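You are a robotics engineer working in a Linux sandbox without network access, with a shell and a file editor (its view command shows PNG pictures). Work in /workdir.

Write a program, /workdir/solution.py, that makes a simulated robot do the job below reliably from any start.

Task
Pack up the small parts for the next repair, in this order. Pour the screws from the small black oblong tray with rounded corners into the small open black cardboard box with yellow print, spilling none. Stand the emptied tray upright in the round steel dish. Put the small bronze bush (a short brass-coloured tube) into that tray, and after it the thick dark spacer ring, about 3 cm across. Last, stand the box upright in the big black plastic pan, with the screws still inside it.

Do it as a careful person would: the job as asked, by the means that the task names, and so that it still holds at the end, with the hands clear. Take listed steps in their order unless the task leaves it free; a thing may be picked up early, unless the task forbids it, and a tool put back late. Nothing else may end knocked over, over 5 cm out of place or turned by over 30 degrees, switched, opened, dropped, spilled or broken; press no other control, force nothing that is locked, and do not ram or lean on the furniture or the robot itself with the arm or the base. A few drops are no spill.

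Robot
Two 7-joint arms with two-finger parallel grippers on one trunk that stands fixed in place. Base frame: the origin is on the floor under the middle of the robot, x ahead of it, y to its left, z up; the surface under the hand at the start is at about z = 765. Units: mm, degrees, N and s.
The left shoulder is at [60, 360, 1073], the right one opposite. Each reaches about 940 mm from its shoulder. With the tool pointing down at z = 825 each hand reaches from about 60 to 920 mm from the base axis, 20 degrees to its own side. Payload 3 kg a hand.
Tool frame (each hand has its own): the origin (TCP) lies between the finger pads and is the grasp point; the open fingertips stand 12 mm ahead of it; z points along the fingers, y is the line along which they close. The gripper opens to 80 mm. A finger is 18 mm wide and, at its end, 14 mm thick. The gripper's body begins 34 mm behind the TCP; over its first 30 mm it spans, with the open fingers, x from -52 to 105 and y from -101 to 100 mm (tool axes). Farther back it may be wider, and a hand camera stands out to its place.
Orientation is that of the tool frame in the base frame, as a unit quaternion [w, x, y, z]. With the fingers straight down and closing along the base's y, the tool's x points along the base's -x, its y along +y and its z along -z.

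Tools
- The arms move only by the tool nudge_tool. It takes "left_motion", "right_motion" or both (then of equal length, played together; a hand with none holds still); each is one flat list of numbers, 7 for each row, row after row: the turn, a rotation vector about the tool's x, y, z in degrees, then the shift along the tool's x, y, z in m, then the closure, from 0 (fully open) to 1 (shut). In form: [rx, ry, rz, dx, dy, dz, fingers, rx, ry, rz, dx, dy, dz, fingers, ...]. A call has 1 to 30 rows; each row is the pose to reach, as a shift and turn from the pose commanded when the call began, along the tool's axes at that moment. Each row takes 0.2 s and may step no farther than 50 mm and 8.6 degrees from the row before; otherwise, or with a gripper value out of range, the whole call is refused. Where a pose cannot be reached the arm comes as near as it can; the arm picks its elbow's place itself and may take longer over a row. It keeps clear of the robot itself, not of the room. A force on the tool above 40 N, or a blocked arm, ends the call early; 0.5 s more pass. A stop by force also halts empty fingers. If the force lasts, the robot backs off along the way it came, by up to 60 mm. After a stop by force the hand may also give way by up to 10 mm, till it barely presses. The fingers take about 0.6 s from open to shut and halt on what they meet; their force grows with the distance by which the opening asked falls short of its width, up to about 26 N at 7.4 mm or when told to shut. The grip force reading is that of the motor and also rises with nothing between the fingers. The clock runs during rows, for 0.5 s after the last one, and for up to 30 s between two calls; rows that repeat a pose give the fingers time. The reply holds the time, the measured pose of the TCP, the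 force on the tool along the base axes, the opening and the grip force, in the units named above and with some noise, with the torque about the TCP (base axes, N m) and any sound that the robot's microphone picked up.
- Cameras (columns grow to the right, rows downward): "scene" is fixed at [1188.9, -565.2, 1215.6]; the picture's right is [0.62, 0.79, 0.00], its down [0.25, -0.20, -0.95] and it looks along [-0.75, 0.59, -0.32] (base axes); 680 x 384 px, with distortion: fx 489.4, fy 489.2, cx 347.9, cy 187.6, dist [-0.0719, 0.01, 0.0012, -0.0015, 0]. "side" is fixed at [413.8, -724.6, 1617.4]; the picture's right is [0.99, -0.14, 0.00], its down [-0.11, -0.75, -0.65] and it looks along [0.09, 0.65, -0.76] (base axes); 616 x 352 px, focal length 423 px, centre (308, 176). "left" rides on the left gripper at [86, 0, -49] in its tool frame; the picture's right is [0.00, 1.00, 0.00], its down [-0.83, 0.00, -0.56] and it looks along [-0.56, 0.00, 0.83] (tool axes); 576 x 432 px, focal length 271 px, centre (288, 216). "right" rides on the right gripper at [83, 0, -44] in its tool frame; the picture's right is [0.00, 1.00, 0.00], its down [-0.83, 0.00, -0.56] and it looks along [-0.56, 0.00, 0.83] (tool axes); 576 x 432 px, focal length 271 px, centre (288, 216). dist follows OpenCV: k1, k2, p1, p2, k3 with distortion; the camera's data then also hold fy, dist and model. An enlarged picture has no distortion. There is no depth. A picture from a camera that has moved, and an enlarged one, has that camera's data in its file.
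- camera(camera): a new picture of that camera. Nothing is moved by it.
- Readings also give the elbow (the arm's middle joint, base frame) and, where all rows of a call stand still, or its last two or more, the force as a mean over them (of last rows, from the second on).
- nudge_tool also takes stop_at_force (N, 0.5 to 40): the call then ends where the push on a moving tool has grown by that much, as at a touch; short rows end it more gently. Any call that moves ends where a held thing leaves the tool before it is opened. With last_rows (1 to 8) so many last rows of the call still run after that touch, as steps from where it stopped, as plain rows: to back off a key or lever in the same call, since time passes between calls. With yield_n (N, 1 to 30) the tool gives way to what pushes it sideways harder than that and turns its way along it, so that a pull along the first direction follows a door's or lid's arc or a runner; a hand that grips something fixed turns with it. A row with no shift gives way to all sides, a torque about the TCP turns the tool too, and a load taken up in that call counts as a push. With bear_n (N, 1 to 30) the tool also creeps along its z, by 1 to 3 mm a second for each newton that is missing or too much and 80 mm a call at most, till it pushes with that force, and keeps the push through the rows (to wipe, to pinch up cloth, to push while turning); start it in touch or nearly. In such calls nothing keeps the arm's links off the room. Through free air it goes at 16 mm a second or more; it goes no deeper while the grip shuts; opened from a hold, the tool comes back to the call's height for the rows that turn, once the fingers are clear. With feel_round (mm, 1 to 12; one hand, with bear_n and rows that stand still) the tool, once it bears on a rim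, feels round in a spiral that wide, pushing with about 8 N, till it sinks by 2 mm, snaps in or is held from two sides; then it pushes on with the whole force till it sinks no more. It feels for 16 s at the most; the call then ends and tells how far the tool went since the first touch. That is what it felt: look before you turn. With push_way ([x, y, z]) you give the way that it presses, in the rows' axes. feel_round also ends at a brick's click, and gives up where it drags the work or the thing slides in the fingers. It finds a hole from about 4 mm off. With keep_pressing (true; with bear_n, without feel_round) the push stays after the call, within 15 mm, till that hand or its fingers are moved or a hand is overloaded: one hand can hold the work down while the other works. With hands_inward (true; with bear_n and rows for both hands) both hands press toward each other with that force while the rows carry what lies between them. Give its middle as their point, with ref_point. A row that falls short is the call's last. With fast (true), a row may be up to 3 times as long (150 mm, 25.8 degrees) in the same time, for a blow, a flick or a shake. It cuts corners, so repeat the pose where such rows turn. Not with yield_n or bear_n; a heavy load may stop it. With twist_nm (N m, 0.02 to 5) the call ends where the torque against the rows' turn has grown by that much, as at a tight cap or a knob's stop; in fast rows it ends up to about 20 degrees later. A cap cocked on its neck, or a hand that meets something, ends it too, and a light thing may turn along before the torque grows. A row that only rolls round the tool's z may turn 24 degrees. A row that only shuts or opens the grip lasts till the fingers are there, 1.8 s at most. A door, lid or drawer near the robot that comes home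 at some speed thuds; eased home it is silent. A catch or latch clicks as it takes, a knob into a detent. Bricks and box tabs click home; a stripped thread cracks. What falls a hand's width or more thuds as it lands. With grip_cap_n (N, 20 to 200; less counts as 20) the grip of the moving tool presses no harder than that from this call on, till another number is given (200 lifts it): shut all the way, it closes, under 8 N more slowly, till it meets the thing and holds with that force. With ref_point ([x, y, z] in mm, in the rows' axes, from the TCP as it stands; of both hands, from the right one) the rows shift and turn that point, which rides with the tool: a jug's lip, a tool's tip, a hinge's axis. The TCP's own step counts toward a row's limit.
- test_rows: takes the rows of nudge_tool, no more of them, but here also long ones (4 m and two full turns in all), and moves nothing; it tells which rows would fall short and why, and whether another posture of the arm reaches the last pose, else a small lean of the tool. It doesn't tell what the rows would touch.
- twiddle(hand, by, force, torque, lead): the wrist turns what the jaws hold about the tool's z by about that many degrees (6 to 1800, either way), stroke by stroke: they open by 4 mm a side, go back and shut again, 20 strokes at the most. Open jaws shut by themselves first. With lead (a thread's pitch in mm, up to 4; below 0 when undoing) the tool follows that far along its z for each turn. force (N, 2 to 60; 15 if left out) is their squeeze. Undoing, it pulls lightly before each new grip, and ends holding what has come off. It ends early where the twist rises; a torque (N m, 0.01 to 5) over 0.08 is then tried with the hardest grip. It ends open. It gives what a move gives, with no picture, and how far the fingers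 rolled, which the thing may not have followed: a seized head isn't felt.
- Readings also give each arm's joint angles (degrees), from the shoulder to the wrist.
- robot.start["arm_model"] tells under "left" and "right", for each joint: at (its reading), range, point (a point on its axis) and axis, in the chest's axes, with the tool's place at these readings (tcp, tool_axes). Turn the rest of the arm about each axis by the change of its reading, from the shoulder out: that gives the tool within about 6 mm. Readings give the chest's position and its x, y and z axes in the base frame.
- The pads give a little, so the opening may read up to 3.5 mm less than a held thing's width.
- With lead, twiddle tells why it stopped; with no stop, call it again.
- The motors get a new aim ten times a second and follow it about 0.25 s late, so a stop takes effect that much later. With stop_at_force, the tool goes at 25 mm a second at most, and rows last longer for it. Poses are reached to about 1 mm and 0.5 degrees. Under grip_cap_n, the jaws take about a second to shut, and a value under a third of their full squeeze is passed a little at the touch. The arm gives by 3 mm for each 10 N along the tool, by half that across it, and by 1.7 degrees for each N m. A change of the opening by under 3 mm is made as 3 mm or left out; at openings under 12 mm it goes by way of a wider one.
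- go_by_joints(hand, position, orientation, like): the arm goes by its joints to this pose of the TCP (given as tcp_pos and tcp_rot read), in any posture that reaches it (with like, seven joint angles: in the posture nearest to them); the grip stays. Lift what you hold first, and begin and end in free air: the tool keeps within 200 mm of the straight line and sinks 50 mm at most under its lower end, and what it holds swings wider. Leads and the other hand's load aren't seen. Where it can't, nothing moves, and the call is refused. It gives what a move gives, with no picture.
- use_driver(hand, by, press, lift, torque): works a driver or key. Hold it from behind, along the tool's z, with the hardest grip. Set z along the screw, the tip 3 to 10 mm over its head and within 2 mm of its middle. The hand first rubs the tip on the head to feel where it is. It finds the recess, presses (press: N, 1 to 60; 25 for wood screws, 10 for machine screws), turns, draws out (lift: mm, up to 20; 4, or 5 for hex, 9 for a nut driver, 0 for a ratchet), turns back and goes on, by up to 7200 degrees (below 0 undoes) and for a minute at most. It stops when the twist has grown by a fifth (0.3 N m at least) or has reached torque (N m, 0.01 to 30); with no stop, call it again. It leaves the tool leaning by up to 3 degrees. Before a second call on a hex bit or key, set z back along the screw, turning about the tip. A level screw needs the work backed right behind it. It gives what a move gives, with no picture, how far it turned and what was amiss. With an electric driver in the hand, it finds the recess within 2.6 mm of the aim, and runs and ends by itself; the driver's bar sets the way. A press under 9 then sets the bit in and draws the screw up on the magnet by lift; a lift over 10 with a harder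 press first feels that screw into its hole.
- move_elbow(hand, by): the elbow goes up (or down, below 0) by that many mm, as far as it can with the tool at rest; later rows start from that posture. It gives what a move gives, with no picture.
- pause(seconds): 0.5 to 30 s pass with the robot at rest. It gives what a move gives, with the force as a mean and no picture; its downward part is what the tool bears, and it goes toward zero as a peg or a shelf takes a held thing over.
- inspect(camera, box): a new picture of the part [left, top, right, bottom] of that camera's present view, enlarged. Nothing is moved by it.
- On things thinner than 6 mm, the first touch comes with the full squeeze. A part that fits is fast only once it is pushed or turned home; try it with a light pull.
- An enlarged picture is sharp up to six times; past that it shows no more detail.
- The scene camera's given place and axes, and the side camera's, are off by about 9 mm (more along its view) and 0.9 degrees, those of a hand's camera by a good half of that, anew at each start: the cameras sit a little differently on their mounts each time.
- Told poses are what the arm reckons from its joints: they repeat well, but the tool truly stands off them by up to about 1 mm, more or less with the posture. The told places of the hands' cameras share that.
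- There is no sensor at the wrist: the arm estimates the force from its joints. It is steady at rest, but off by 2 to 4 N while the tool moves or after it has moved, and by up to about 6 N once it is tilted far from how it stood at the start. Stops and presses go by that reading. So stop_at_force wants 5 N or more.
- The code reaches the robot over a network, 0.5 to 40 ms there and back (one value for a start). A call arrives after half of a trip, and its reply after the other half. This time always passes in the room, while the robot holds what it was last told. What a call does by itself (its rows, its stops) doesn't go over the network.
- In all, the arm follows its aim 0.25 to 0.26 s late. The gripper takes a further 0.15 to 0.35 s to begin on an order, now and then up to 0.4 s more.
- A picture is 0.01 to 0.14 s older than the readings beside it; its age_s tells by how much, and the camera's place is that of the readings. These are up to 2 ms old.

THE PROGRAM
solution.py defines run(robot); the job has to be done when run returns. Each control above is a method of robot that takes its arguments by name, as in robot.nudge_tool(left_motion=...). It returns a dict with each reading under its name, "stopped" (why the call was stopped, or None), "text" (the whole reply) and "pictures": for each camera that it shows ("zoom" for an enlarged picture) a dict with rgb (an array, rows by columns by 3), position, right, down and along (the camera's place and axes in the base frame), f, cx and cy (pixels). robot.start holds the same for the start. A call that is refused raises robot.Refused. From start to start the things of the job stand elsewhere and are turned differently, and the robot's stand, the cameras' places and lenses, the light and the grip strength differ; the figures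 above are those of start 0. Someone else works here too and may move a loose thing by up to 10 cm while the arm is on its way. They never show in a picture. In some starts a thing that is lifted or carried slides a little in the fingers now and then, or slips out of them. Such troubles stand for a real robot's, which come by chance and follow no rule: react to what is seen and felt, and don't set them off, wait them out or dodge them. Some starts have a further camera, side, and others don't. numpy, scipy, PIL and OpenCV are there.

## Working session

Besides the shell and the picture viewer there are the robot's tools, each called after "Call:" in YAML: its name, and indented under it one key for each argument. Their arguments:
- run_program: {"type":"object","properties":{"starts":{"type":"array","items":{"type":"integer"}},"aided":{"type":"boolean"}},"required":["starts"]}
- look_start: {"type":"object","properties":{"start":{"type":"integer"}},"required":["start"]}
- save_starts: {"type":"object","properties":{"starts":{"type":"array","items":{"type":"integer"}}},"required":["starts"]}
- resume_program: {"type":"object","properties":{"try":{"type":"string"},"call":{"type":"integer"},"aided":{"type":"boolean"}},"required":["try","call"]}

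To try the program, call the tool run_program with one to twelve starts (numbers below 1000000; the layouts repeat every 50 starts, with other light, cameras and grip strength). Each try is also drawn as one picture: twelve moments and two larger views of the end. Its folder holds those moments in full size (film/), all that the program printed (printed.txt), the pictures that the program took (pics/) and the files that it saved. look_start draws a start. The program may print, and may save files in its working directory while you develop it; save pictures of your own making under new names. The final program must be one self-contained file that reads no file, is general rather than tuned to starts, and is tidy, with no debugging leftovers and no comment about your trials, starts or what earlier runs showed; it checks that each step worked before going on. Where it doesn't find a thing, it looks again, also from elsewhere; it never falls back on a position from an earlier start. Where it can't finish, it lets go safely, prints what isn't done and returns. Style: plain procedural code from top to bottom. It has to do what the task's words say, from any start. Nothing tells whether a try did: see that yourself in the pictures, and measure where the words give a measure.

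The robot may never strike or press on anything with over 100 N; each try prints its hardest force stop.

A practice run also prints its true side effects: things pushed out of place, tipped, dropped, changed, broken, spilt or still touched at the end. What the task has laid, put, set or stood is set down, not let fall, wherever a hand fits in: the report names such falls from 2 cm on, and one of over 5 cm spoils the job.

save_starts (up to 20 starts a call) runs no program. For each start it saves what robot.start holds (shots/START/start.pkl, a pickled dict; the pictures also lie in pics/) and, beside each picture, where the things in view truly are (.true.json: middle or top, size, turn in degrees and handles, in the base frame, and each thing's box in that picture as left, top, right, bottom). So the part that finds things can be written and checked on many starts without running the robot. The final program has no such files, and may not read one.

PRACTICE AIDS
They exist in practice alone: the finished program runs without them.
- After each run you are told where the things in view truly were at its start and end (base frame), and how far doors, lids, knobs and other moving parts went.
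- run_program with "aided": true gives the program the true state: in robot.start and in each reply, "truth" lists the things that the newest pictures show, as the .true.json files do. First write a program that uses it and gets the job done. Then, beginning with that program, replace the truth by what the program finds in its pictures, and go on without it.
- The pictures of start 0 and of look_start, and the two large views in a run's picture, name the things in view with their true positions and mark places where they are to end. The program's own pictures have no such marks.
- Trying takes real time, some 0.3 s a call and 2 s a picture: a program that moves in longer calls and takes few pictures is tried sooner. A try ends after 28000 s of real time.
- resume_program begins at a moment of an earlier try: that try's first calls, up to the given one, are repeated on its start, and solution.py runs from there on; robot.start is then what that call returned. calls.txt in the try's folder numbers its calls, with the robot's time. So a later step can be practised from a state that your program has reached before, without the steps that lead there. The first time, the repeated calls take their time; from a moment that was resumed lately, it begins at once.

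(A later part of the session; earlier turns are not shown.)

```bash
cd /workdir && ls && wc -l src/*.py && cat mk.sh
```

```text
__pycache__
dev
mk.sh
pics
runs
shots
solution.py
src
start0
  152 src/10_head.py
  203 src/20_arm.py
  281 src/30_see.py
  203 src/35_find.py
  384 src/40_job.py
   53 src/aid.py
   58 src/cheat.py
   56 src/dbg.py
   23 src/exp1.py
  112 src/mech.py
 1525 total
#!/bin/sh
cd /workdir; cat src/10_head.py src/20_arm.py src/30_see.py src/35_find.py src/40_job.py > solution.py
[ -n "$1" ] && cat src/$1.py >> solution.py
python -m py_compile solution.py
```

```bash
cd /workdir && cat src/10_head.py src/20_arm.py
```

```text
"""Pour the screws into the box, stand the tray in the dish, put the bush and the ring
into the tray and stand the box in the pan.

Units are mm and degrees. A pose is a 4 x 4 matrix in the base frame; a thing's pose has
its origin in the middle of its foot and its x axis along its length.
"""
from functools import cache
from itertools import islice, product

import cv2
import numpy as np
from numpy.linalg import inv, norm
from scipy.optimize import least_squares
from scipy.spatial.transform import Rotation

MAT = 765.0
TABLE = MAT - 5
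FLYING = TABLE + 200
CARRYING = TABLE + 110
TIPPED = 126
UP = np.array([0, 0, 1.0])
MIRROR = {'left': 1, 'right': -1}
CAMERA_ON_TOOL = np.array([85.0, 0, -47])
BENCH = (180, -660), (1020, 660)

# Where a hand's camera looks over the bench from: x, y, height, heading, lean.
LOOKOUTS = ((420, 480, 430, 0, -30), (430, 415, 430, 0, -30), (480, 260, 400, 55, -20), (535, 225, 400, 55, -20),
            (570, 380, 390, -70, -15), (630, 400, 390, -70, -15), (660, 150, 320, -20, 0), (640, 70, 360, 45, -20),
            (400, 110, 390, -30, -28))

# The rim of each thing: length, width, corner radius, height over the foot, breadth.
RIMS = {
    'tray': (97.3, 48.8, 16, 22.5, 4.4),
    'box': (94.5, 56, 4, 54, 0),
    'dish': (149.5, 149.5, 74.75, 42, 0),
    'pan': (224, 165, 33, 58.5, 0),
    'bush': (17.7, 17.7, 8.85, 18, 4),
    'ring': (33.6, 33.6, 16.8, 12, 4.8),
}

# The least and the most that tones() may give for each thing.
TONES = {
    'tray': ((-3, -1.5, -.7, -.15), (.3, .9, 0, .12)),
    'box': ((-3, -3, -.45, -.08), (-.3, -.35, .2, .15)),
    'dish': ((-2, -1, -.55, -.1), (.8, .5, .15, .12)),
    'pan': ((-3, -3, -.55, -.1), (-.45, -.5, .1, .1)),
    'bush': ((-3, -1.4, .05, .02), (-.3, .1, .8, .3)),
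    'ring': ((-3, -3, -.55, -.15), (-.25, -.45, .03, .04)),
}

# What each thing is to end in, how high over its foot that container's floor is, and how far
# a load's middle may be off the container's.
HOMES = {'tray': 'dish', 'bush': 'tray', 'ring': 'tray', 'box': 'pan'}
FLOORS = {'dish': 14, 'tray': 2, 'pan': 4}
LEEWAY = {'dish': (16, 16), 'tray': (40, 16), 'pan': (48, 32)}

# The fingers' opening before the grasp and what they read once shut on the thing.
GRIPS = {'tray': (13, 3), 'box': (80, 66), 'bush': (40, 17.5), 'ring': (55, 33)}

# Balls that cover the hand without its fingers, in the tool frame: x, y, z, radius.
HAND = np.array([(x, y, -45, 12) for x in (-9, 9) for y in range(-90, 91, 20)]
                + [(0, y, -80, 28) for y in (-75, -35, 35, 75)]
                + [(90, 0, -60, 22), (-40, 0, -58, 17), (0, 0, -130, 55), (0, 0, -230, 60)], float)

world = {}


class Trouble(Exception):
    """A step did not work."""


# ---------------------------------------------------------------- geometry

def rot(vector):
    return cv2.Rodrigues(np.radians(np.asarray(vector, float)))[0]


def rotvec(matrix):
    return np.degrees(cv2.Rodrigues(np.array(matrix[:3, :3]))[0].ravel())


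def frame(place=(0, 0, 0), turn=(0, 0, 0)):
    pose = np.eye(4)
    pose[:3, :3], pose[:3, 3] = rot(turn), place
    return pose


def upright(place, yaw):
    return frame(place, yaw * UP)


def downward(lean=0.0):
    """The tool with its fingers down, tipped by lean toward +x, and its camera on the -x side."""
    return frame(turn=(0, 180 - lean, 0))


def raised(pose, by):
    return frame(by * UP) @ pose


def at_height(pose, z):
    return raised(pose, z - pose[2, 3])


def yaw_of(pose):
    return np.degrees(np.arctan2(-pose[0, 1], pose[1, 1]))


def tilt_of(pose):
    return np.degrees(np.arccos(np.clip(pose[2, 2], -1, 1)))


def wrap(angle):
    return (angle + 180) % 360 - 180


def apply(pose, points):
    return np.asarray(points) @ pose[:3, :3].T + pose[:3, 3]


def apart(one, other):
    return norm(one[:3, 3] - other[:3, 3])


def divide(poses, step, turn):
    """The poses after the first, with others between them so that no step is too long."""
    rows = []
    for one, other in zip(poses, poses[1:]):
        shift, swing = (inv(one) @ other)[:3, 3], rotvec(inv(one) @ other)
        count = int(max(norm(shift) / step, norm(swing) / turn)) + 1
        rows += [one @ frame(shift * k / count, swing * k / count) for k in range(1, count + 1)]
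    return rows


@cache
def outline(length, width, corner, gap):
    """Points about gap apart round a rounded rectangle, and their outward normals."""
    half = np.array([length / 2 - corner, width / 2 - corner, 0])
    points, normals = [], []
    for quarter, signs in enumerate(((1, 1, 0), (-1, 1, 0), (-1, -1, 0), (1, -1, 0))):
        count = max(1, round(np.pi / 2 * corner / gap))
        for k in range(count):
            normals.append(rot(90 * (quarter + (k + .5) / count) * UP)[:, 0])
            points.append(half * signs + corner * normals[-1])
        out, along, _ = rot(90 * (quarter + 1) * UP).T
        straight = 2 * half[quarter % 2]
        count = round(straight / gap)
        for k in range(count):
            normals.append(out)
            points.append(half * signs + corner * out + (k + .5) / count * straight * along)
    return np.array(points), np.array(normals)


# ---------------------------------------------------------------- the arms

def call(control, **arguments):
    try:
        reply = getattr(world['robot'], control)(**arguments)
    except world['robot'].Refused as refusal:
        raise Trouble(f'{control} was refused ({refusal})') from None
    if 'left_tcp_pos' in reply:
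        world['readings'] = reply
    return reply


def reading(side, name):
    return np.array(world['readings'][f'{side}_{name}'], float)


def tcp(side):
    turn = Rotation.from_quat(np.roll(reading(side, 'tcp_rot'), -1))
    return frame(reading(side, 'tcp_pos'), turn.as_rotvec(degrees=True))


def linkage(side, angles):
    """The joints' axes and points and the tool's pose at these joint angles."""
    start = world['robot'].start
    model = start['arm_model'][side]
    link = frame(start['chest position'])
    link[:3, :3] = np.transpose(start['chest axes'])
    axes, points = [], []
    for axis, point, change in zip(model['axis'], model['point'], angles - np.array(model['at'])):
        axes.append(link[:3, :3] @ axis)
        points.append(apply(link, point))
        joint = frame(turn=change * np.array(axis))
        joint[:3, 3] = point - joint[:3, :3] @ point
        link = link @ joint
    tool = frame(model['tcp'])
    tool[:3, :3] = np.transpose(model['tool_axes'])
    return np.array(axes), np.array(points), link @ tool


def shoulder(side):
    start = world['robot'].start
    return start['chest position'] + np.array(start['arm_model'][side]['point'][1])


def solve_joints(side, angles, goal, rounds=12):
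    """Joint angles near the given ones that bring the tool to the goal, or None."""
    low, high = np.transpose(world['robot'].start['arm_model'][side]['range'])
    for _ in range(rounds):
        axes, points, tool = linkage(side, angles)
        error = np.r_[(goal - tool)[:3, 3] / 5.2, rotvec(goal @ inv(tool))]
        if np.abs(error).max() < .15:
            return angles
        jacobian = np.r_[np.cross(axes, tool[:3, 3] - points).T / 300, axes.T]
        change = jacobian.T @ np.linalg.solve(jacobian @ jacobian.T + 1e-3 * np.eye(6), error)
        angles = np.clip(angles + change / max(1, np.abs(change).max() / 15), low + 3, high - 3)
    return None


def posture(side, goal):
    """Joint angles with the elbow up that reach the goal, or None."""
    model = world['robot'].start['arm_model'][side]
    x, y, _ = apply(goal, -200 * UP) - shoulder(side)
    bearing, middle = np.degrees(np.arctan2(y, x)), np.mean(model['range'][6])
    roll = middle + wrap(MIRROR[side] * (yaw_of(goal) - bearing) - middle)
    return solve_joints(side, np.array([-MIRROR[side] * bearing, 10, 0, 110, 0, 50, roll]), goal, 30)


def rims(*ignored):
    """Points along the rims of the things."""
    return np.concatenate([apply(pose, outline(*RIMS[name][:3], 10)[0] + RIMS[name][3] * UP)
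                           for name, pose in world['things'].items() if name not in ignored])


def gaps(middles, tops):
    """How far each of the middles is from the nearest post that ends in one of the tops."""
    offsets = middles[:, None] - tops
    offsets[..., 2] = np.maximum(offsets[..., 2], 0)
    return norm(offsets, axis=2).min(axis=1, initial=1000)


def clearance(side, angles, tops, bulk):
    """How far the arm stays from the mat, the tops and the robot, and a load of that bulk from tall things."""
    axes, points, tool = linkage(side, angles)
    arm = [points[5] + MIRROR[side] * (back * axes[4] - out * axes[5])
           for back, out in ((0, 0), (0, 70), (80, 60), (100, 0), (170, 20), (250, 0))]
    middles, radii = np.r_[apply(tool, HAND[:, :3]), arm], np.r_[HAND[:, 3], np.full(len(arm), 68)]
    columns = [gaps(middles, [shoulder(other)]) - (85 if other == side else 108) for other in MIRROR]
    room = np.min([gaps(middles, tops), middles[:, 2] - MAT, *columns], axis=0)
    return min((room - radii).min(), gaps(tool[None, :3, 3], world['relief'])[0] - bulk)


def alike(one, other):
    return apart(one, other) < 35 and norm(rotvec(inv(one) @ other)) < 11


def rehearse(side, angles, poses, *handled):
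    """The cost of leading the tool through the poses (infinite if it can't) and the last joint angles."""
    low, high = np.transpose(world['robot'].start['arm_model'][side]['range'])
    tops, bulk = np.r_[rims(*handled), world['relief']], RIMS[handled[0]][0] / 2 + 35
    room, slack, travel = 30, 25, 0
    for pose in divide([linkage(side, angles)[2]] + poses, 60, 16):
        before, angles = angles, solve_joints(side, angles, pose)
        room = -1 if angles is None else min(room, clearance(side, angles, tops, bulk))
        if room < 0:
            return np.inf, None
        slack = min(slack, (angles - low).min(), (high - angles).min())
        travel += np.abs(angles - before).max()
    setbacks = sum(cost for failed, cost in world['failed'][side] if any(alike(failed, pose) for pose in poses[-6:]))
    return travel / 30 + (30 - room) ** 2 / 20 + (25 - slack) ** 3 / 120 + setbacks, angles


def routes(start, goal, height):
    """The ways from start to goal by way of that height, turning one way round or the other."""
    start, end = at_height(start, max(height, start[2, 3])), at_height(goal, max(height, goal[2, 3]))
    short = wrap(yaw_of(goal) - yaw_of(start))
    ways = []
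    for swing in [short] + [short - np.copysign(360, short)] * int(abs(short) > 60):
        rest = rotvec(inv(frame(turn=swing * UP) @ start) @ end)
        way = []
        for part in np.linspace(0, 1, 7):
            way.append(frame(turn=part * swing * UP) @ start @ frame(turn=part * rest))
            way[-1][:3, 3] = start[:3, 3] + part * (end - start)[:3, 3]
        ways.append(way + [goal])
    return ways


def rows_of(side, rows):
    motion = []
    for row in rows:
        change = inv(tcp(side)) @ row
        motion += [*rotvec(change), *change[:3, 3] / 1000, world['closure'][side]]
    return [float(number) for number in motion]


def try_move(side, poses, step=40, turn=7.5, **options):
    """Lead the tool straight through the poses; False if something stopped it."""
    rows = divide([tcp(side)] + poses, step, turn)
    for first in range(0, len(rows), 22):
        motion = {side + '_motion': rows_of(side, rows[first:first + 22])}
        if call('nudge_tool', **motion, **options)['stopped']:
            return False
    return apart(tcp(side), poses[-1]) < 5 and norm(rotvec(inv(tcp(side)) @ poses[-1])) < 3


def shun(side, pose, cost=50):
    """Make later plans keep away from a pose of the tool that did not work."""
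    world['failed'][side].append((pose, cost))


def holding():
    return world['held'] is not None and float(reading(world['held']['side'], 'opening')) > 1.3


def check_load():
    if world['held'] and not holding():
        raise Trouble(f"the {world['held']['name']} has slipped out of the fingers")


def move(side, poses, step=40, turn=7.5):
    if not try_move(side, poses, step, turn):
        check_load()
        shun(side, poses[-1])
        raise Trouble(f'the {side} hand did not get where it was sent')


def feel(side, goal, force=7):
    """Go slowly to the goal, stop at a touch, and tell how far short of it the tool is."""
    try_move(side, [goal], step=3, stop_at_force=force)
    return apart(tcp(side), goal)


def set_fingers(side, opening):
    world['closure'][side] = float(np.clip(1 - opening / 80, 0, 1))
    call('nudge_tool', **{side + '_motion': rows_of(side, [tcp(side)] * 3)})
    return float(reading(side, 'opening'))


def fly(side, goal):
    """Bring the empty hand to the goal from above."""
    if apart(tcp(side), goal) > 120 or norm(rotvec(inv(tcp(side)) @ goal)) > 30:
        if tcp(side)[2, 3] < FLYING - 10:
            try_move(side, [at_height(tcp(side), FLYING)])
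        above = at_height(goal, max(goal[2, 3], FLYING))
        angles = posture(side, above)
        if angles is None or tcp(side)[2, 3] < FLYING - 30:
            raise Trouble(f'the {side} hand cannot get there')
        call('go_by_joints', hand=side, position=above[:3, 3].tolist(), like=angles.tolist(),
             orientation=np.roll(Rotation.from_matrix(above[:3, :3]).as_quat(), 1).tolist())
    if apart(tcp(side), goal) > 2 or norm(rotvec(inv(tcp(side)) @ goal)) > 2:
        move(side, [goal])


def free_hands():
    return [side for side in MIRROR if not world['held'] or world['held']['side'] != side]


def make_way(working=None):
    """Park the empty hands, all but the working one, out to their sides."""
    for side in free_hands():
        if side != working:
            fly(side, upright((350, 640 * MIRROR[side], TABLE + 420), 40 * MIRROR[side]) @ downward())
```

```bash
cd /workdir && cat src/30_see.py src/35_find.py
```

```text
# ---------------------------------------------------------------- pictures

def view_of(picture, side, margin=3):
    """A hand camera's picture with its told pose and a mask of what the hand does not hide."""
    told = frame(picture['position'])
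    told[:3, :3] = np.transpose([picture['right'], picture['down'], picture['along']])
    view = {'side': side, 'rgb': picture['rgb'], 'told': told, 'f': picture['f'],
            'centre': np.array([picture['cx'], picture['cy']]) - .5,
            'free': np.ones(picture['rgb'].shape[:2], np.float32)}
    half = float(reading(side, 'opening')) / 2
    for sign in (1, -1):
        finger = [(x, sign * (half + y), z) for x in (9 + margin, -20) for y, z in
                  ((-margin, 12 + margin), (15 + margin, 12 + margin), (-margin, -8), (30 + margin, -18),
                   (5, -34), (45, -34))]
        hide(view, apply(tcp(side), finger))
    return view


def hide(view, points):
    hull = cv2.convexHull(np.clip(project(view, points), -5000, 5000).astype(np.int32))
    cv2.fillConvexPoly(view['free'], hull, 0)


def camera_pose(view):
    return view['told'] @ world['mount'][view['side']]


def project(view, points):
    seen = apply(inv(camera_pose(view)), points)
    return view['centre'] + view['f'] * seen[..., :2] / np.maximum(seen[..., 2:], 1)


def sample(image, pixels):
    """The image's values at a two-dimensional array of pixels; zero outside the picture."""
    return cv2.remap(image, np.float32(pixels), None, cv2.INTER_LINEAR)


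def snap(side, margin=3):
    return view_of(call('camera', camera=side)['pictures'][side], side, margin)


def grid(low, high, cell, z):
    x, y = np.meshgrid(np.arange(low[0], high[0], cell), np.arange(low[1], high[1], cell))
    return np.dstack([x, y, np.full_like(x, z, float)])


def laid_on(view, cells):
    """The picture's log colours at a level grid of points, and where it shows them."""
    pixels = project(view, cells)
    cell = cells[0, 1, 0] - cells[0, 0, 0]
    blur = .4 * cell * view['f'] / abs(view['told'][2, 3] - cells[0, 0, 2])
    smooth = cv2.GaussianBlur(np.float32(view['rgb']), (0, 0), max(blur, .4))
    return np.log(sample(smooth, pixels) + 15), shrink(sample(view['free'], pixels) > .99, 5)


def shrink(mask, size):
    return cv2.erode(np.float32(mask), np.ones((size, size)))


def edges(image):
    """The strength of the edges in a colour image and the direction across them, doubled."""
    down, right = np.gradient(image, axis=(0, 1))
    tensor = ((right + 1j * down) ** 2).sum(axis=2)
    return np.sqrt(np.abs(tensor)), np.angle(tensor)


# ---------------------------------------------------------------- calibration and the room

def tracks(views):
    """Marks on the bench seen in three views or more, as rays in each camera's axes."""
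    cells = grid((200, -500), (1050, 600), 1.4, MAT)
    maps = []
    for view in views:
        image, seen = laid_on(view, cells)
        grey = cv2.GaussianBlur(image.mean(axis=2), (0, 0), .8)
        grey = 128 + 200 * seen * (grey - cv2.GaussianBlur(grey, (0, 0), 8))
        maps.append((np.uint8(np.clip(grey, 0, 255)), np.uint8(shrink(seen, 13))))
    found = [np.zeros((0, len(views), 3))]
    for image, seen in maps:
        marks = cv2.goodFeaturesToTrack(image, 150, .02, 12, mask=seen)
        if marks is None:
            continue
        rays = np.zeros((len(marks), len(views), 3))
        for index, (other, other_seen) in enumerate(maps):
            moved, ok, _ = cv2.calcOpticalFlowPyrLK(image, other, marks, None, winSize=(15, 15), maxLevel=2)
            ok = ok & sample(other_seen, moved) & (norm(moved - marks, axis=2) < 25)
            for k in np.flatnonzero(ok):
                patches = [cv2.getRectSubPix(source, (15, 15), at[k, 0].tolist())
                           for source, at in ((image, marks), (other, moved))]
                if cv2.matchTemplate(*patches, cv2.TM_CCOEFF_NORMED)[0, 0] > .85:
                    ray = apply(inv(camera_pose(views[index])), cells[0, 0] + np.r_[1.4 * moved[k, 0], 0])
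                    rays[k, index] = ray / norm(ray)
        found.append(rays[(rays[..., 2] > 0).sum(axis=1) >= 3])
    return np.concatenate(found)


def calibrate(views):
    """Find how the hand cameras sit on their mounts, so that the rays to each mark meet."""
    def triangulate(shifts):
        world['mount'] = {side: frame(shift[:3], shift[3:]) for side, shift in zip(MIRROR, shifts.reshape(2, 6))}
        poses = np.array([camera_pose(view) for view in views])
        ways, origins = np.einsum('vab,kvb->kva', poses[:, :3, :3], rays), poses[:, :3, 3]
        across = (np.eye(3) - ways[..., None] * ways[..., None, :]) * (rays[..., 2] > 0)[..., None, None]
        marks = np.linalg.solve(across.sum(axis=1), np.einsum('kvab,vb->ka', across, origins)[..., None])[..., 0]
        offsets = marks[:, None] - origins
        return marks, 400 * np.einsum('kvab,kvb->kva', across, offsets / norm(offsets, axis=2, keepdims=True))

    def residuals(shifts):
        marks, misses = triangulate(shifts)
        return np.r_[misses[rays[..., 2] > 0].ravel(), .4 * (marks[on_mat, 2] - MAT), .5 * shifts / usual]

    rays = tracks(views)
    usual, shifts, on_mat = np.tile([5, 5, 5, .5, .5, .5], 2), np.zeros(12), np.zeros(len(rays), bool)
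    for tolerance in (3, 1.2, 1.2, 1.2):
        if len(rays) < 20:
            raise Trouble('there are too few marks on the bench to calibrate the cameras')
        shifts = least_squares(residuals, shifts, loss='soft_l1', f_scale=.3, x_scale=usual, max_nfev=8).x
        marks, misses = triangulate(shifts)
        good = norm(misses, axis=2).max(axis=1) < tolerance
        rays, heights = rays[good], marks[good, 2]
        level = np.abs(heights[:, None] - heights) < 1
        on_mat = level[np.argmax(level.sum(axis=1) * (np.abs(heights - MAT) < 6))]


def map_clutter(views):
    """Note what is not bare table, and the table's colour in each camera."""
    cells = grid(*BENCH, 4, TABLE)
    laid = [laid_on(view, cells) for view in views]
    busy = sum(seen * (edges(image)[0] > .12) for image, seen in laid) >= .6 * sum(seen for _, seen in laid)
    world['clutter'] = cells[cv2.medianBlur(np.uint8(busy), 3) > 0]
    for side in MIRROR:
        bare = np.concatenate([image[seen * shrink(~busy, 21) > 0]
                               for view, (image, seen) in zip(views, laid) if view['side'] == side])
        world['wood'][side] = np.median(bare[bare[:, 0] <= np.percentile(bare[:, 0], 60)], axis=0)
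    return busy


def map_tall_things(views, busy):
    """Note the tops of tall things, by the height at which neighbouring views agree."""
    def pattern(view):
        image, seen = laid_on(view, cells)
        grey = image.mean(axis=2)
        grey -= cv2.GaussianBlur(grey, (0, 0), 3)
        return grey * seen / np.sqrt(cv2.blur(grey * grey, (7, 7)) + .005), seen

    pairs = [pair for pair in zip(views, views[1:]) if apart(pair[0]['told'], pair[1]['told']) < 80]
    levels, agreement = np.arange(MAT, MAT + 160, 10), []
    for level in levels:
        cells = grid(*BENCH, 4, level)
        total, count = sum(np.multiply(pattern(one), pattern(other)) for one, other in pairs)
        agreement.append(cv2.blur(total, (9, 9)) / np.maximum(cv2.blur(count, (9, 9)), 1))
    agreement = np.array(agreement)
    sure = agreement.max(axis=0) > np.maximum(.2, agreement[:2].max(axis=0) + .1)
    top = cv2.medianBlur(np.float32(np.where(sure, levels[agreement.argmax(axis=0)], MAT)), 5)
    tall = cv2.morphologyEx(np.uint8((top > MAT + 50) & busy), cv2.MORPH_CLOSE, np.ones((3, 3)))
    tall = cv2.morphologyEx(tall, cv2.MORPH_OPEN, cv2.getStructuringElement(cv2.MORPH_ELLIPSE, (13, 13)))
    cells[..., 2] = cv2.dilate(top * tall, cv2.getStructuringElement(cv2.MORPH_ELLIPSE, (9, 9))) + 5
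    world['relief'] = cells[::3, ::3][cells[::3, ::3, 2] > MAT]


# ---------------------------------------------------------------- finding things

def rim_of(name, count=50):
    """Points on the edges of a thing's rim and their normals, in the thing's own frame."""
    length, width, corner, height, breadth = RIMS[name]
    points, normals = outline(length, width, corner, 1.8 * (length + width) / count)
    if breadth:
        points, normals = np.r_[points, points - breadth * normals], np.r_[normals, normals]
    return points + height * UP, normals


def peaks(score, cells, radius, count):
    found = []
    for _ in range(count):
        row, column = np.unravel_index(score.argmax(), score.shape)
        found.append((float(score[row, column]), row, column))
        score = np.where(norm(cells - cells[row, column], axis=2) < radius, -1, score)
    return found


def search_rim(name, views, low, high, foot):
    """The level poses between low and high at which the views' edges best follow the thing's rim."""
    length, width, _, height, _ = RIMS[name]
    cell = float(np.clip(width / 30, 1.2, 3))
    border = int(np.hypot(length, width) / 2 / cell) + 2
    cells = grid(np.subtract(low, border * cell), np.add(high, border * cell), cell, foot + height)
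    total, count = np.zeros((12, *cells.shape[:2]), np.float32), np.float32(0)
    for view in views:
        image, seen = laid_on(view, cells)
        if seen.any():
            strength, across = edges(cv2.GaussianBlur(image, (0, 0), .7))
            strength, count = seen * strength / (strength + .1), count + seen
            for way in range(12):
                total[way] += strength * (np.cos(across / 2 - np.float32(way * np.pi / 12)) ** 8 - .25)
    total /= count + .3
    shown = np.float32(np.broadcast_to(count > 0, cells.shape[:2]))
    points, normals = rim_of(name)
    cells = cells[border:-border, border:-border] - height * UP
    rows, columns = cells.shape[:2]
    best, best_yaw = np.full((rows, columns), -1, np.float32), np.zeros((rows, columns))
    for yaw in range(0, 180, 4) if length > width else [0]:
        ways = np.rint((np.degrees(np.arctan2(normals[:, 1], normals[:, 0])) + yaw) / 15).astype(int) % 12
        offsets = np.rint(points @ rot(yaw * UP).T / cell).astype(int) + border
        score = sum(total[way, y:y + rows, x:x + columns] for way, (x, y, _) in zip(ways, offsets))
        score /= .3 * len(points) + .7 * sum(shown[y:y + rows, x:x + columns] for x, y, _ in offsets)
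        best_yaw[score > best], best = yaw, np.maximum(best, score)
    return [(score, upright(cells[row, column], best_yaw[row, column]))
            for score, row, column in peaks(best, cells, width / 3, 6)]


def search_brass(views, low, high, foot):
    """The places between low and high with a brass-coloured spot of the bush's size."""
    cells = grid(np.subtract(low, 25), np.add(high, 25), 1, foot + 9)
    radius = norm(grid((-24, -24), (25, 25), 1, 0), axis=2)
    core, surround = np.clip(1 - (radius / 13) ** 4, 0, 1), (radius > 16) & (radius < 24)
    total = count = np.zeros(cells.shape[:2], np.float32)
    for view in views:
        image, seen = laid_on(view, cells)
        image -= world['wood'][view['side']]
        brass = np.clip((image @ np.float32([.3, .7, -1]) - .08) / .2, 0, 1)
        brass *= np.clip((image @ np.float32([1, -1, 0]) + .25) / .1, 0, 1)
        total, count = total + seen * brass, count + seen
    score = cv2.filter2D(total / (count + .2), -1, core / core.sum() - 2 * surround / surround.sum())
    cells = cells[25:-25, 25:-25] - 9 * UP
    return [(score / 2, frame(cells[row, column])) for score, row, column in peaks(score[25:-25, 25:-25], cells, 15, 6)]


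def fit_rim(name, views, pose, spread, pivot=None):
    """Shift and turn the pose about the pivot, within the spread, till the rim lies on edges."""
    points, normals = rim_of(name, 70)
    pivot = raised(pose, RIMS[name][3]) if pivot is None else pivot
    points, tangents = (apply(inv(pivot) @ pose, line) for line in (points, points + np.cross(UP, normals)))
    spread, random = np.array(spread, float), np.random.default_rng(0)
    mean, sigma, score = np.zeros(6), spread, 0
    for blur in (1.6, .9, .5):
        maps = []
        for view in views:
            pixels = max(.7, blur * view['f'] / apart(camera_pose(view), pivot))
            strength, across = edges(np.log(cv2.GaussianBlur(np.float32(view['rgb']), (0, 0), pixels) + 15))
            crest = strength / (cv2.dilate(strength, np.ones((2 * int(2 * pixels) + 1,) * 2)) + 1e-6)
            strength = crest * strength / (strength + .07 / pixels)
            maps.append(np.dstack([strength, np.cos(across), np.sin(across), view['free']]))
        for _ in range(5):
            tries = mean + sigma * random.standard_normal((300, 6))
            tries[0] = mean
            moved = points @ Rotation.from_rotvec(tries[:, 3:], degrees=True).as_matrix().transpose(0, 2, 1)
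            moved, here = apply(pivot, moved + tries[:, None, :3]), pivot @ frame(mean[:3], mean[3:])
            total, count = np.zeros(len(tries)), .1 * len(points)
            for view, edge_map in zip(views, maps):
                along = (project(view, apply(here, tangents)) - project(view, moved[0])) @ [1, 1j]
                strength, cos, sin, free = np.moveaxis(sample(edge_map, project(view, moved)), 2, 0)
                match = (1 - cos * np.cos(2 * np.angle(along)) - sin * np.sin(2 * np.angle(along))) / 2
                total, count = total + (free * strength * (match ** 4 - .25)).sum(axis=1), count + free[0].sum()
            scores = total / count - .004 * ((tries / (spread + 1e-6)) ** 2).sum(axis=1)
            elite = tries[np.argsort(-scores)[:20]]
            mean, sigma, score = elite.mean(axis=0), 1.2 * elite.std(axis=0) + .03 * spread, scores.max()
    return score, pivot @ frame(mean[:3], mean[3:]) @ inv(pivot) @ pose


def visible(name, views, pose):
    """The part of the thing's rim that the views show."""
    rim = apply(pose, rim_of(name)[0])[None]
    return np.any([sample(view['free'], project(view, rim)) > .99 for view in views], axis=0).mean()


def tones(name, views, pose):
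    """How light the inside and the rim are against the surroundings, and how warm and green the rim is."""
    length, width, corner, height, breadth = RIMS[name]
    points, normals = outline(length, width, corner, (length + width) / 28)
    zones = np.array([points / 2, points - normals * (breadth / 2 or 5), points + normals * (6 + length / 20)])
    found = []
    for view in views:
        pixels = project(view, apply(pose, zones + height * UP))
        seen = sample(view['free'], pixels) > .99
        if seen.mean(axis=1).min() > .2:
            colours = np.log(sample(view['rgb'], pixels) + 15.0) - world['wood'][view['side']]
            inside, rim = (np.median(colours[zone, seen[zone]], axis=0) for zone in (0, 1))
            outside = np.percentile(colours[2, seen[2]].mean(axis=1), 75)
            found.append([inside.mean() - outside, rim.mean() - outside, rim @ (1, 0, -1), rim @ (-.5, 1, -.5)])
    return np.median(found, axis=0) if found else np.full(4, np.nan)

def covers(name, pose, margin=0):
    """Whether the pose lies within the outline of the named thing."""
    offset = np.abs((inv(world['things'][name]) @ pose)[:2, 3])
    return bool(np.all(offset < np.array(RIMS[name][:2]) / 2 + margin))


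def looks_like(name, views, pose):
    """Whether the tones suit the thing; inside a container only the hues tell."""
    found, (least, most) = tones(name, views, pose), TONES[name]
    inside = any(covers(other, pose) for other in FLOORS if other != name and other in world['things'])
    return not ((found < least) | (found > most))[2 * inside:].any()


def recognise(name, views, low, high, feet, guess=None):
    """The thing's pose between low and high, standing at one of the heights feet; None if in doubt.

    One view fixes only the place and the turn; several give the height and the tilt too.
    A thing that is not where it is guessed to be has to show more clearly.
    """
    oblong, loose = RIMS[name][0] > RIMS[name][1], len(views) > 1 and len(feet) > 1
    found = sorted((entry for foot in feet for entry in search_rim(name, views, low, high, foot)),
                   key=lambda entry: -entry[0])
    starts = list(islice((pose for score, pose in found if score > .14 and looks_like(name, views, pose)), 3))
    best, result = 0, None
    for start in starts + [guess] * (guess is not None):
        score, pose = fit_rim(name, views, start, (2, 2, 4 * loose, 5 * loose, 5 * loose, 2 * oblong))
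        shown = visible(name, views, pose)
        if guess is not None and apart(pose, guess) < 8:
            sure = score > .2
        elif looks_like(name, views, pose):
            sure = score > (.26 if oblong else .2) and shown > .55
        else:
            continue
        if score * np.sqrt(shown) > best:
            best, result = score * np.sqrt(shown), pose if sure else None
    return result


def at_home(name):
    """Whether the thing, as last seen, stands in the container that it is to end in."""
    things, home = world['things'], HOMES.get(name)
    if name not in things or home not in things or (world['held'] and world['held']['name'] == name):
        return False
    within = inv(things[home]) @ things[name]
    return bool(np.all(np.abs(within[:2, 3]) < LEEWAY[home]) and abs(within[2, 3] - FLOORS[home]) < 7
                and tilt_of(within) < 8)


def remember(name, pose):
    """Keep the thing's pose, turned as much like its last one as its shape allows; its load goes along."""
    things = world['things']
    if name in things:
        turn = wrap(yaw_of(things[name]) - yaw_of(pose))
        pose = pose @ frame(turn=UP * (turn if RIMS[name][0] == RIMS[name][1] else 180 * round(turn / 180)))
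        for load in [load for load, home in HOMES.items() if home == name and at_home(load)]:
            remember(load, pose @ inv(things[name]) @ things[load])
    things[name] = pose
    return pose


def camera_at(place, heading, lean):
    """The tool's pose that puts its camera at the place."""
    return upright(place, heading) @ downward(lean) @ frame(-CAMERA_ON_TOOL)


def look_over_bench(shift=0):
    views = []
    for side in free_hands():
        make_way(side)
        for x, y, height, heading, lean in LOOKOUTS:
            place = (x + shift, (y - shift) * MIRROR[side], TABLE + height - shift)
            try:
                fly(side, camera_at(place, heading * MIRROR[side], lean))
            except Trouble:
                continue
            views.append(snap(side, 9))
    return views


def look_round(spot):
    """Up to three views of the spot from different directions."""
    views = []
    for side in sorted(free_hands(), key=lambda side: abs(norm((spot - shoulder(side))[:2]) - 550)):
        x, y, _ = spot - shoulder(side)
        for swing, lean in ((0, -15), (75, -12), (-75, -12), (40, 0), (-40, 0), (0, 15), (35, 20), (-35, 20)):
            heading = np.degrees(np.arctan2(y, x)) + swing
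            sight = (upright(spot, heading) @ downward(lean + 34))[:3, 2]
            pose = camera_at(spot - 290 * sight, heading, lean)
            pose = at_height(pose, max(pose[2, 3], FLYING))
            if len(views) < 3 and posture(side, pose) is not None:
                try:
                    make_way(side)
                    fly(side, pose)
                except Trouble:
                    continue
                views.append(snap(side))
    return views


def survey():
    """Calibrate the hand cameras, map the bench and find the six things."""
    views = look_over_bench()
    calibrate(views)
    map_tall_things(views, map_clutter(views))
    for name in RIMS:
        pose = recognise(name, views, *BENCH, [MAT if name == 'tray' else TABLE])
        if pose is not None:
            remember(name, pose)
    for name in RIMS:
        if name not in world['things']:
            find(name)
    world['first'] = dict(world['things'])


def find(name, spot=None):
    """Look for a thing afresh: round the spot where it was last, then over the whole bench."""
    feet = [TABLE, TABLE + 8, TABLE + 16, TABLE + 28, TABLE + 42, TABLE + 54]
    pose = None
    if spot is not None:
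        spot = np.r_[spot[:2], TABLE + 15]
        views, low, high = look_round(spot), spot[:2] - 130, spot[:2] + 130
        pose = recognise(name, views, low, high, feet)
        if pose is None and name in ('bush', 'ring') and 'tray' in world['things']:
            pose = seen_in_tray(name, views)
        if pose is None and name == 'bush':
            pose = fallen_bush(views, low, high, feet[:3])
    if pose is None:
        views = look_over_bench(35)
        pose = recognise(name, views, *BENCH, [MAT if name == 'tray' else TABLE])
        if pose is None and name == 'bush':
            pose = fallen_bush(views, *BENCH, [TABLE])
    if pose is None:
        raise Trouble(f'the {name} is nowhere to be seen')
    if tilt_of(pose) < 4:
        pose = upright(pose[:3, 3], yaw_of(pose))
    return remember(name, pose)


def fallen_bush(views, low, high, feet):
    """The bush by its colour alone, however it lies."""
    found = [(score, pose) for foot in feet for score, pose in search_brass(views, low, high, foot)
             if score > .15 and not ('box' in world['things'] and covers('box', pose, 12))]
    return max(found, key=lambda entry: entry[0], default=(0, None))[1]


def seen_in_tray(name, views):
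    """The pose of the bush or the ring on the tray's floor, or None."""
    tray = world['things']['tray']
    low, high, floor = tray[:2, 3] - 42, tray[:2, 3] + 42, [tray[2, 3] + FLOORS['tray']]
    pose = recognise(name, views, low, high, floor)
    if pose is None and name == 'bush':
        pose = fallen_bush(views, low, high, floor)
    return pose if pose is not None and covers('tray', pose, -8) else None


def look(side):
    """A view from the hand as it stands, which also shows how the tray sits in its fingers."""
    view, held = snap(side), world['held']
    if held and held['side'] == side:
        name, pose = held['name'], tcp(side) @ inv(held['grasp'])
        if name == 'tray':
            score, pose = fit_rim(name, [view], pose, (2.5, .7, 2.5, 1, 6, 1), tcp(side))
            if score < .15:
                raise Trouble('the tray is not in the fingers as it should be')
            held['grasp'] = inv(pose) @ tcp(side)
        length, width, corner, height, _ = RIMS[name]
        rim, normals = outline(length + 5, width + 5, corner, 8)
        hide(view, apply(pose, np.r_[rim + height * UP, rim + 8 * normals * (name == 'box') - 8 * UP * (name != 'tray')]))
    return view


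def locate(name, view):
    """Bring the thing's pose up to date from a view; tell how far it was off, or None if it is not seen."""
    before = world['things'][name]
    if at_home(name):
        locate(HOMES[name], view)
    guess = world['things'][name]
    low, high = guess[:2, 3] - 125, guess[:2, 3] + 125
    if at_home(name) and HOMES[name] == 'tray':
        pose = seen_in_tray(name, [view])
    else:
        pose = recognise(name, [view], low, high, [guess[2, 3]], guess)
        if pose is None and name == 'bush':
            pose = fallen_bush([view], low, high, [guess[2, 3]])
    if pose is None:
        return None
    corners = rim_of(name)[0]
    return norm(apply(remember(name, pose), corners) - apply(before, corners), axis=1).mean()


def miss(name, spot=None):
    """Note that the thing has to be looked for, round the spot or where it was last."""
    world['lost'][name] = world['things'][name][:3, 3] if spot is None else spot


def screws_left(view):
    """Whether something sharp-cornered lies toward the far end of the held tray."""
    tray = tcp(world['held']['side']) @ inv(world['held']['grasp'])
    grey = np.log(cv2.GaussianBlur(np.float32(view['rgb']).mean(axis=2), (0, 0), 1) + 25)
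    cells = grid((-15, -15), (38, 16), 1, 6)
    floor = norm(np.maximum(np.abs(cells[..., :2]) - (28, 5), 0), axis=2) < 10
    return sample(cv2.cornerMinEigenVal(grey, 7), project(view, apply(tray, cells)))[floor].max() > .02
```

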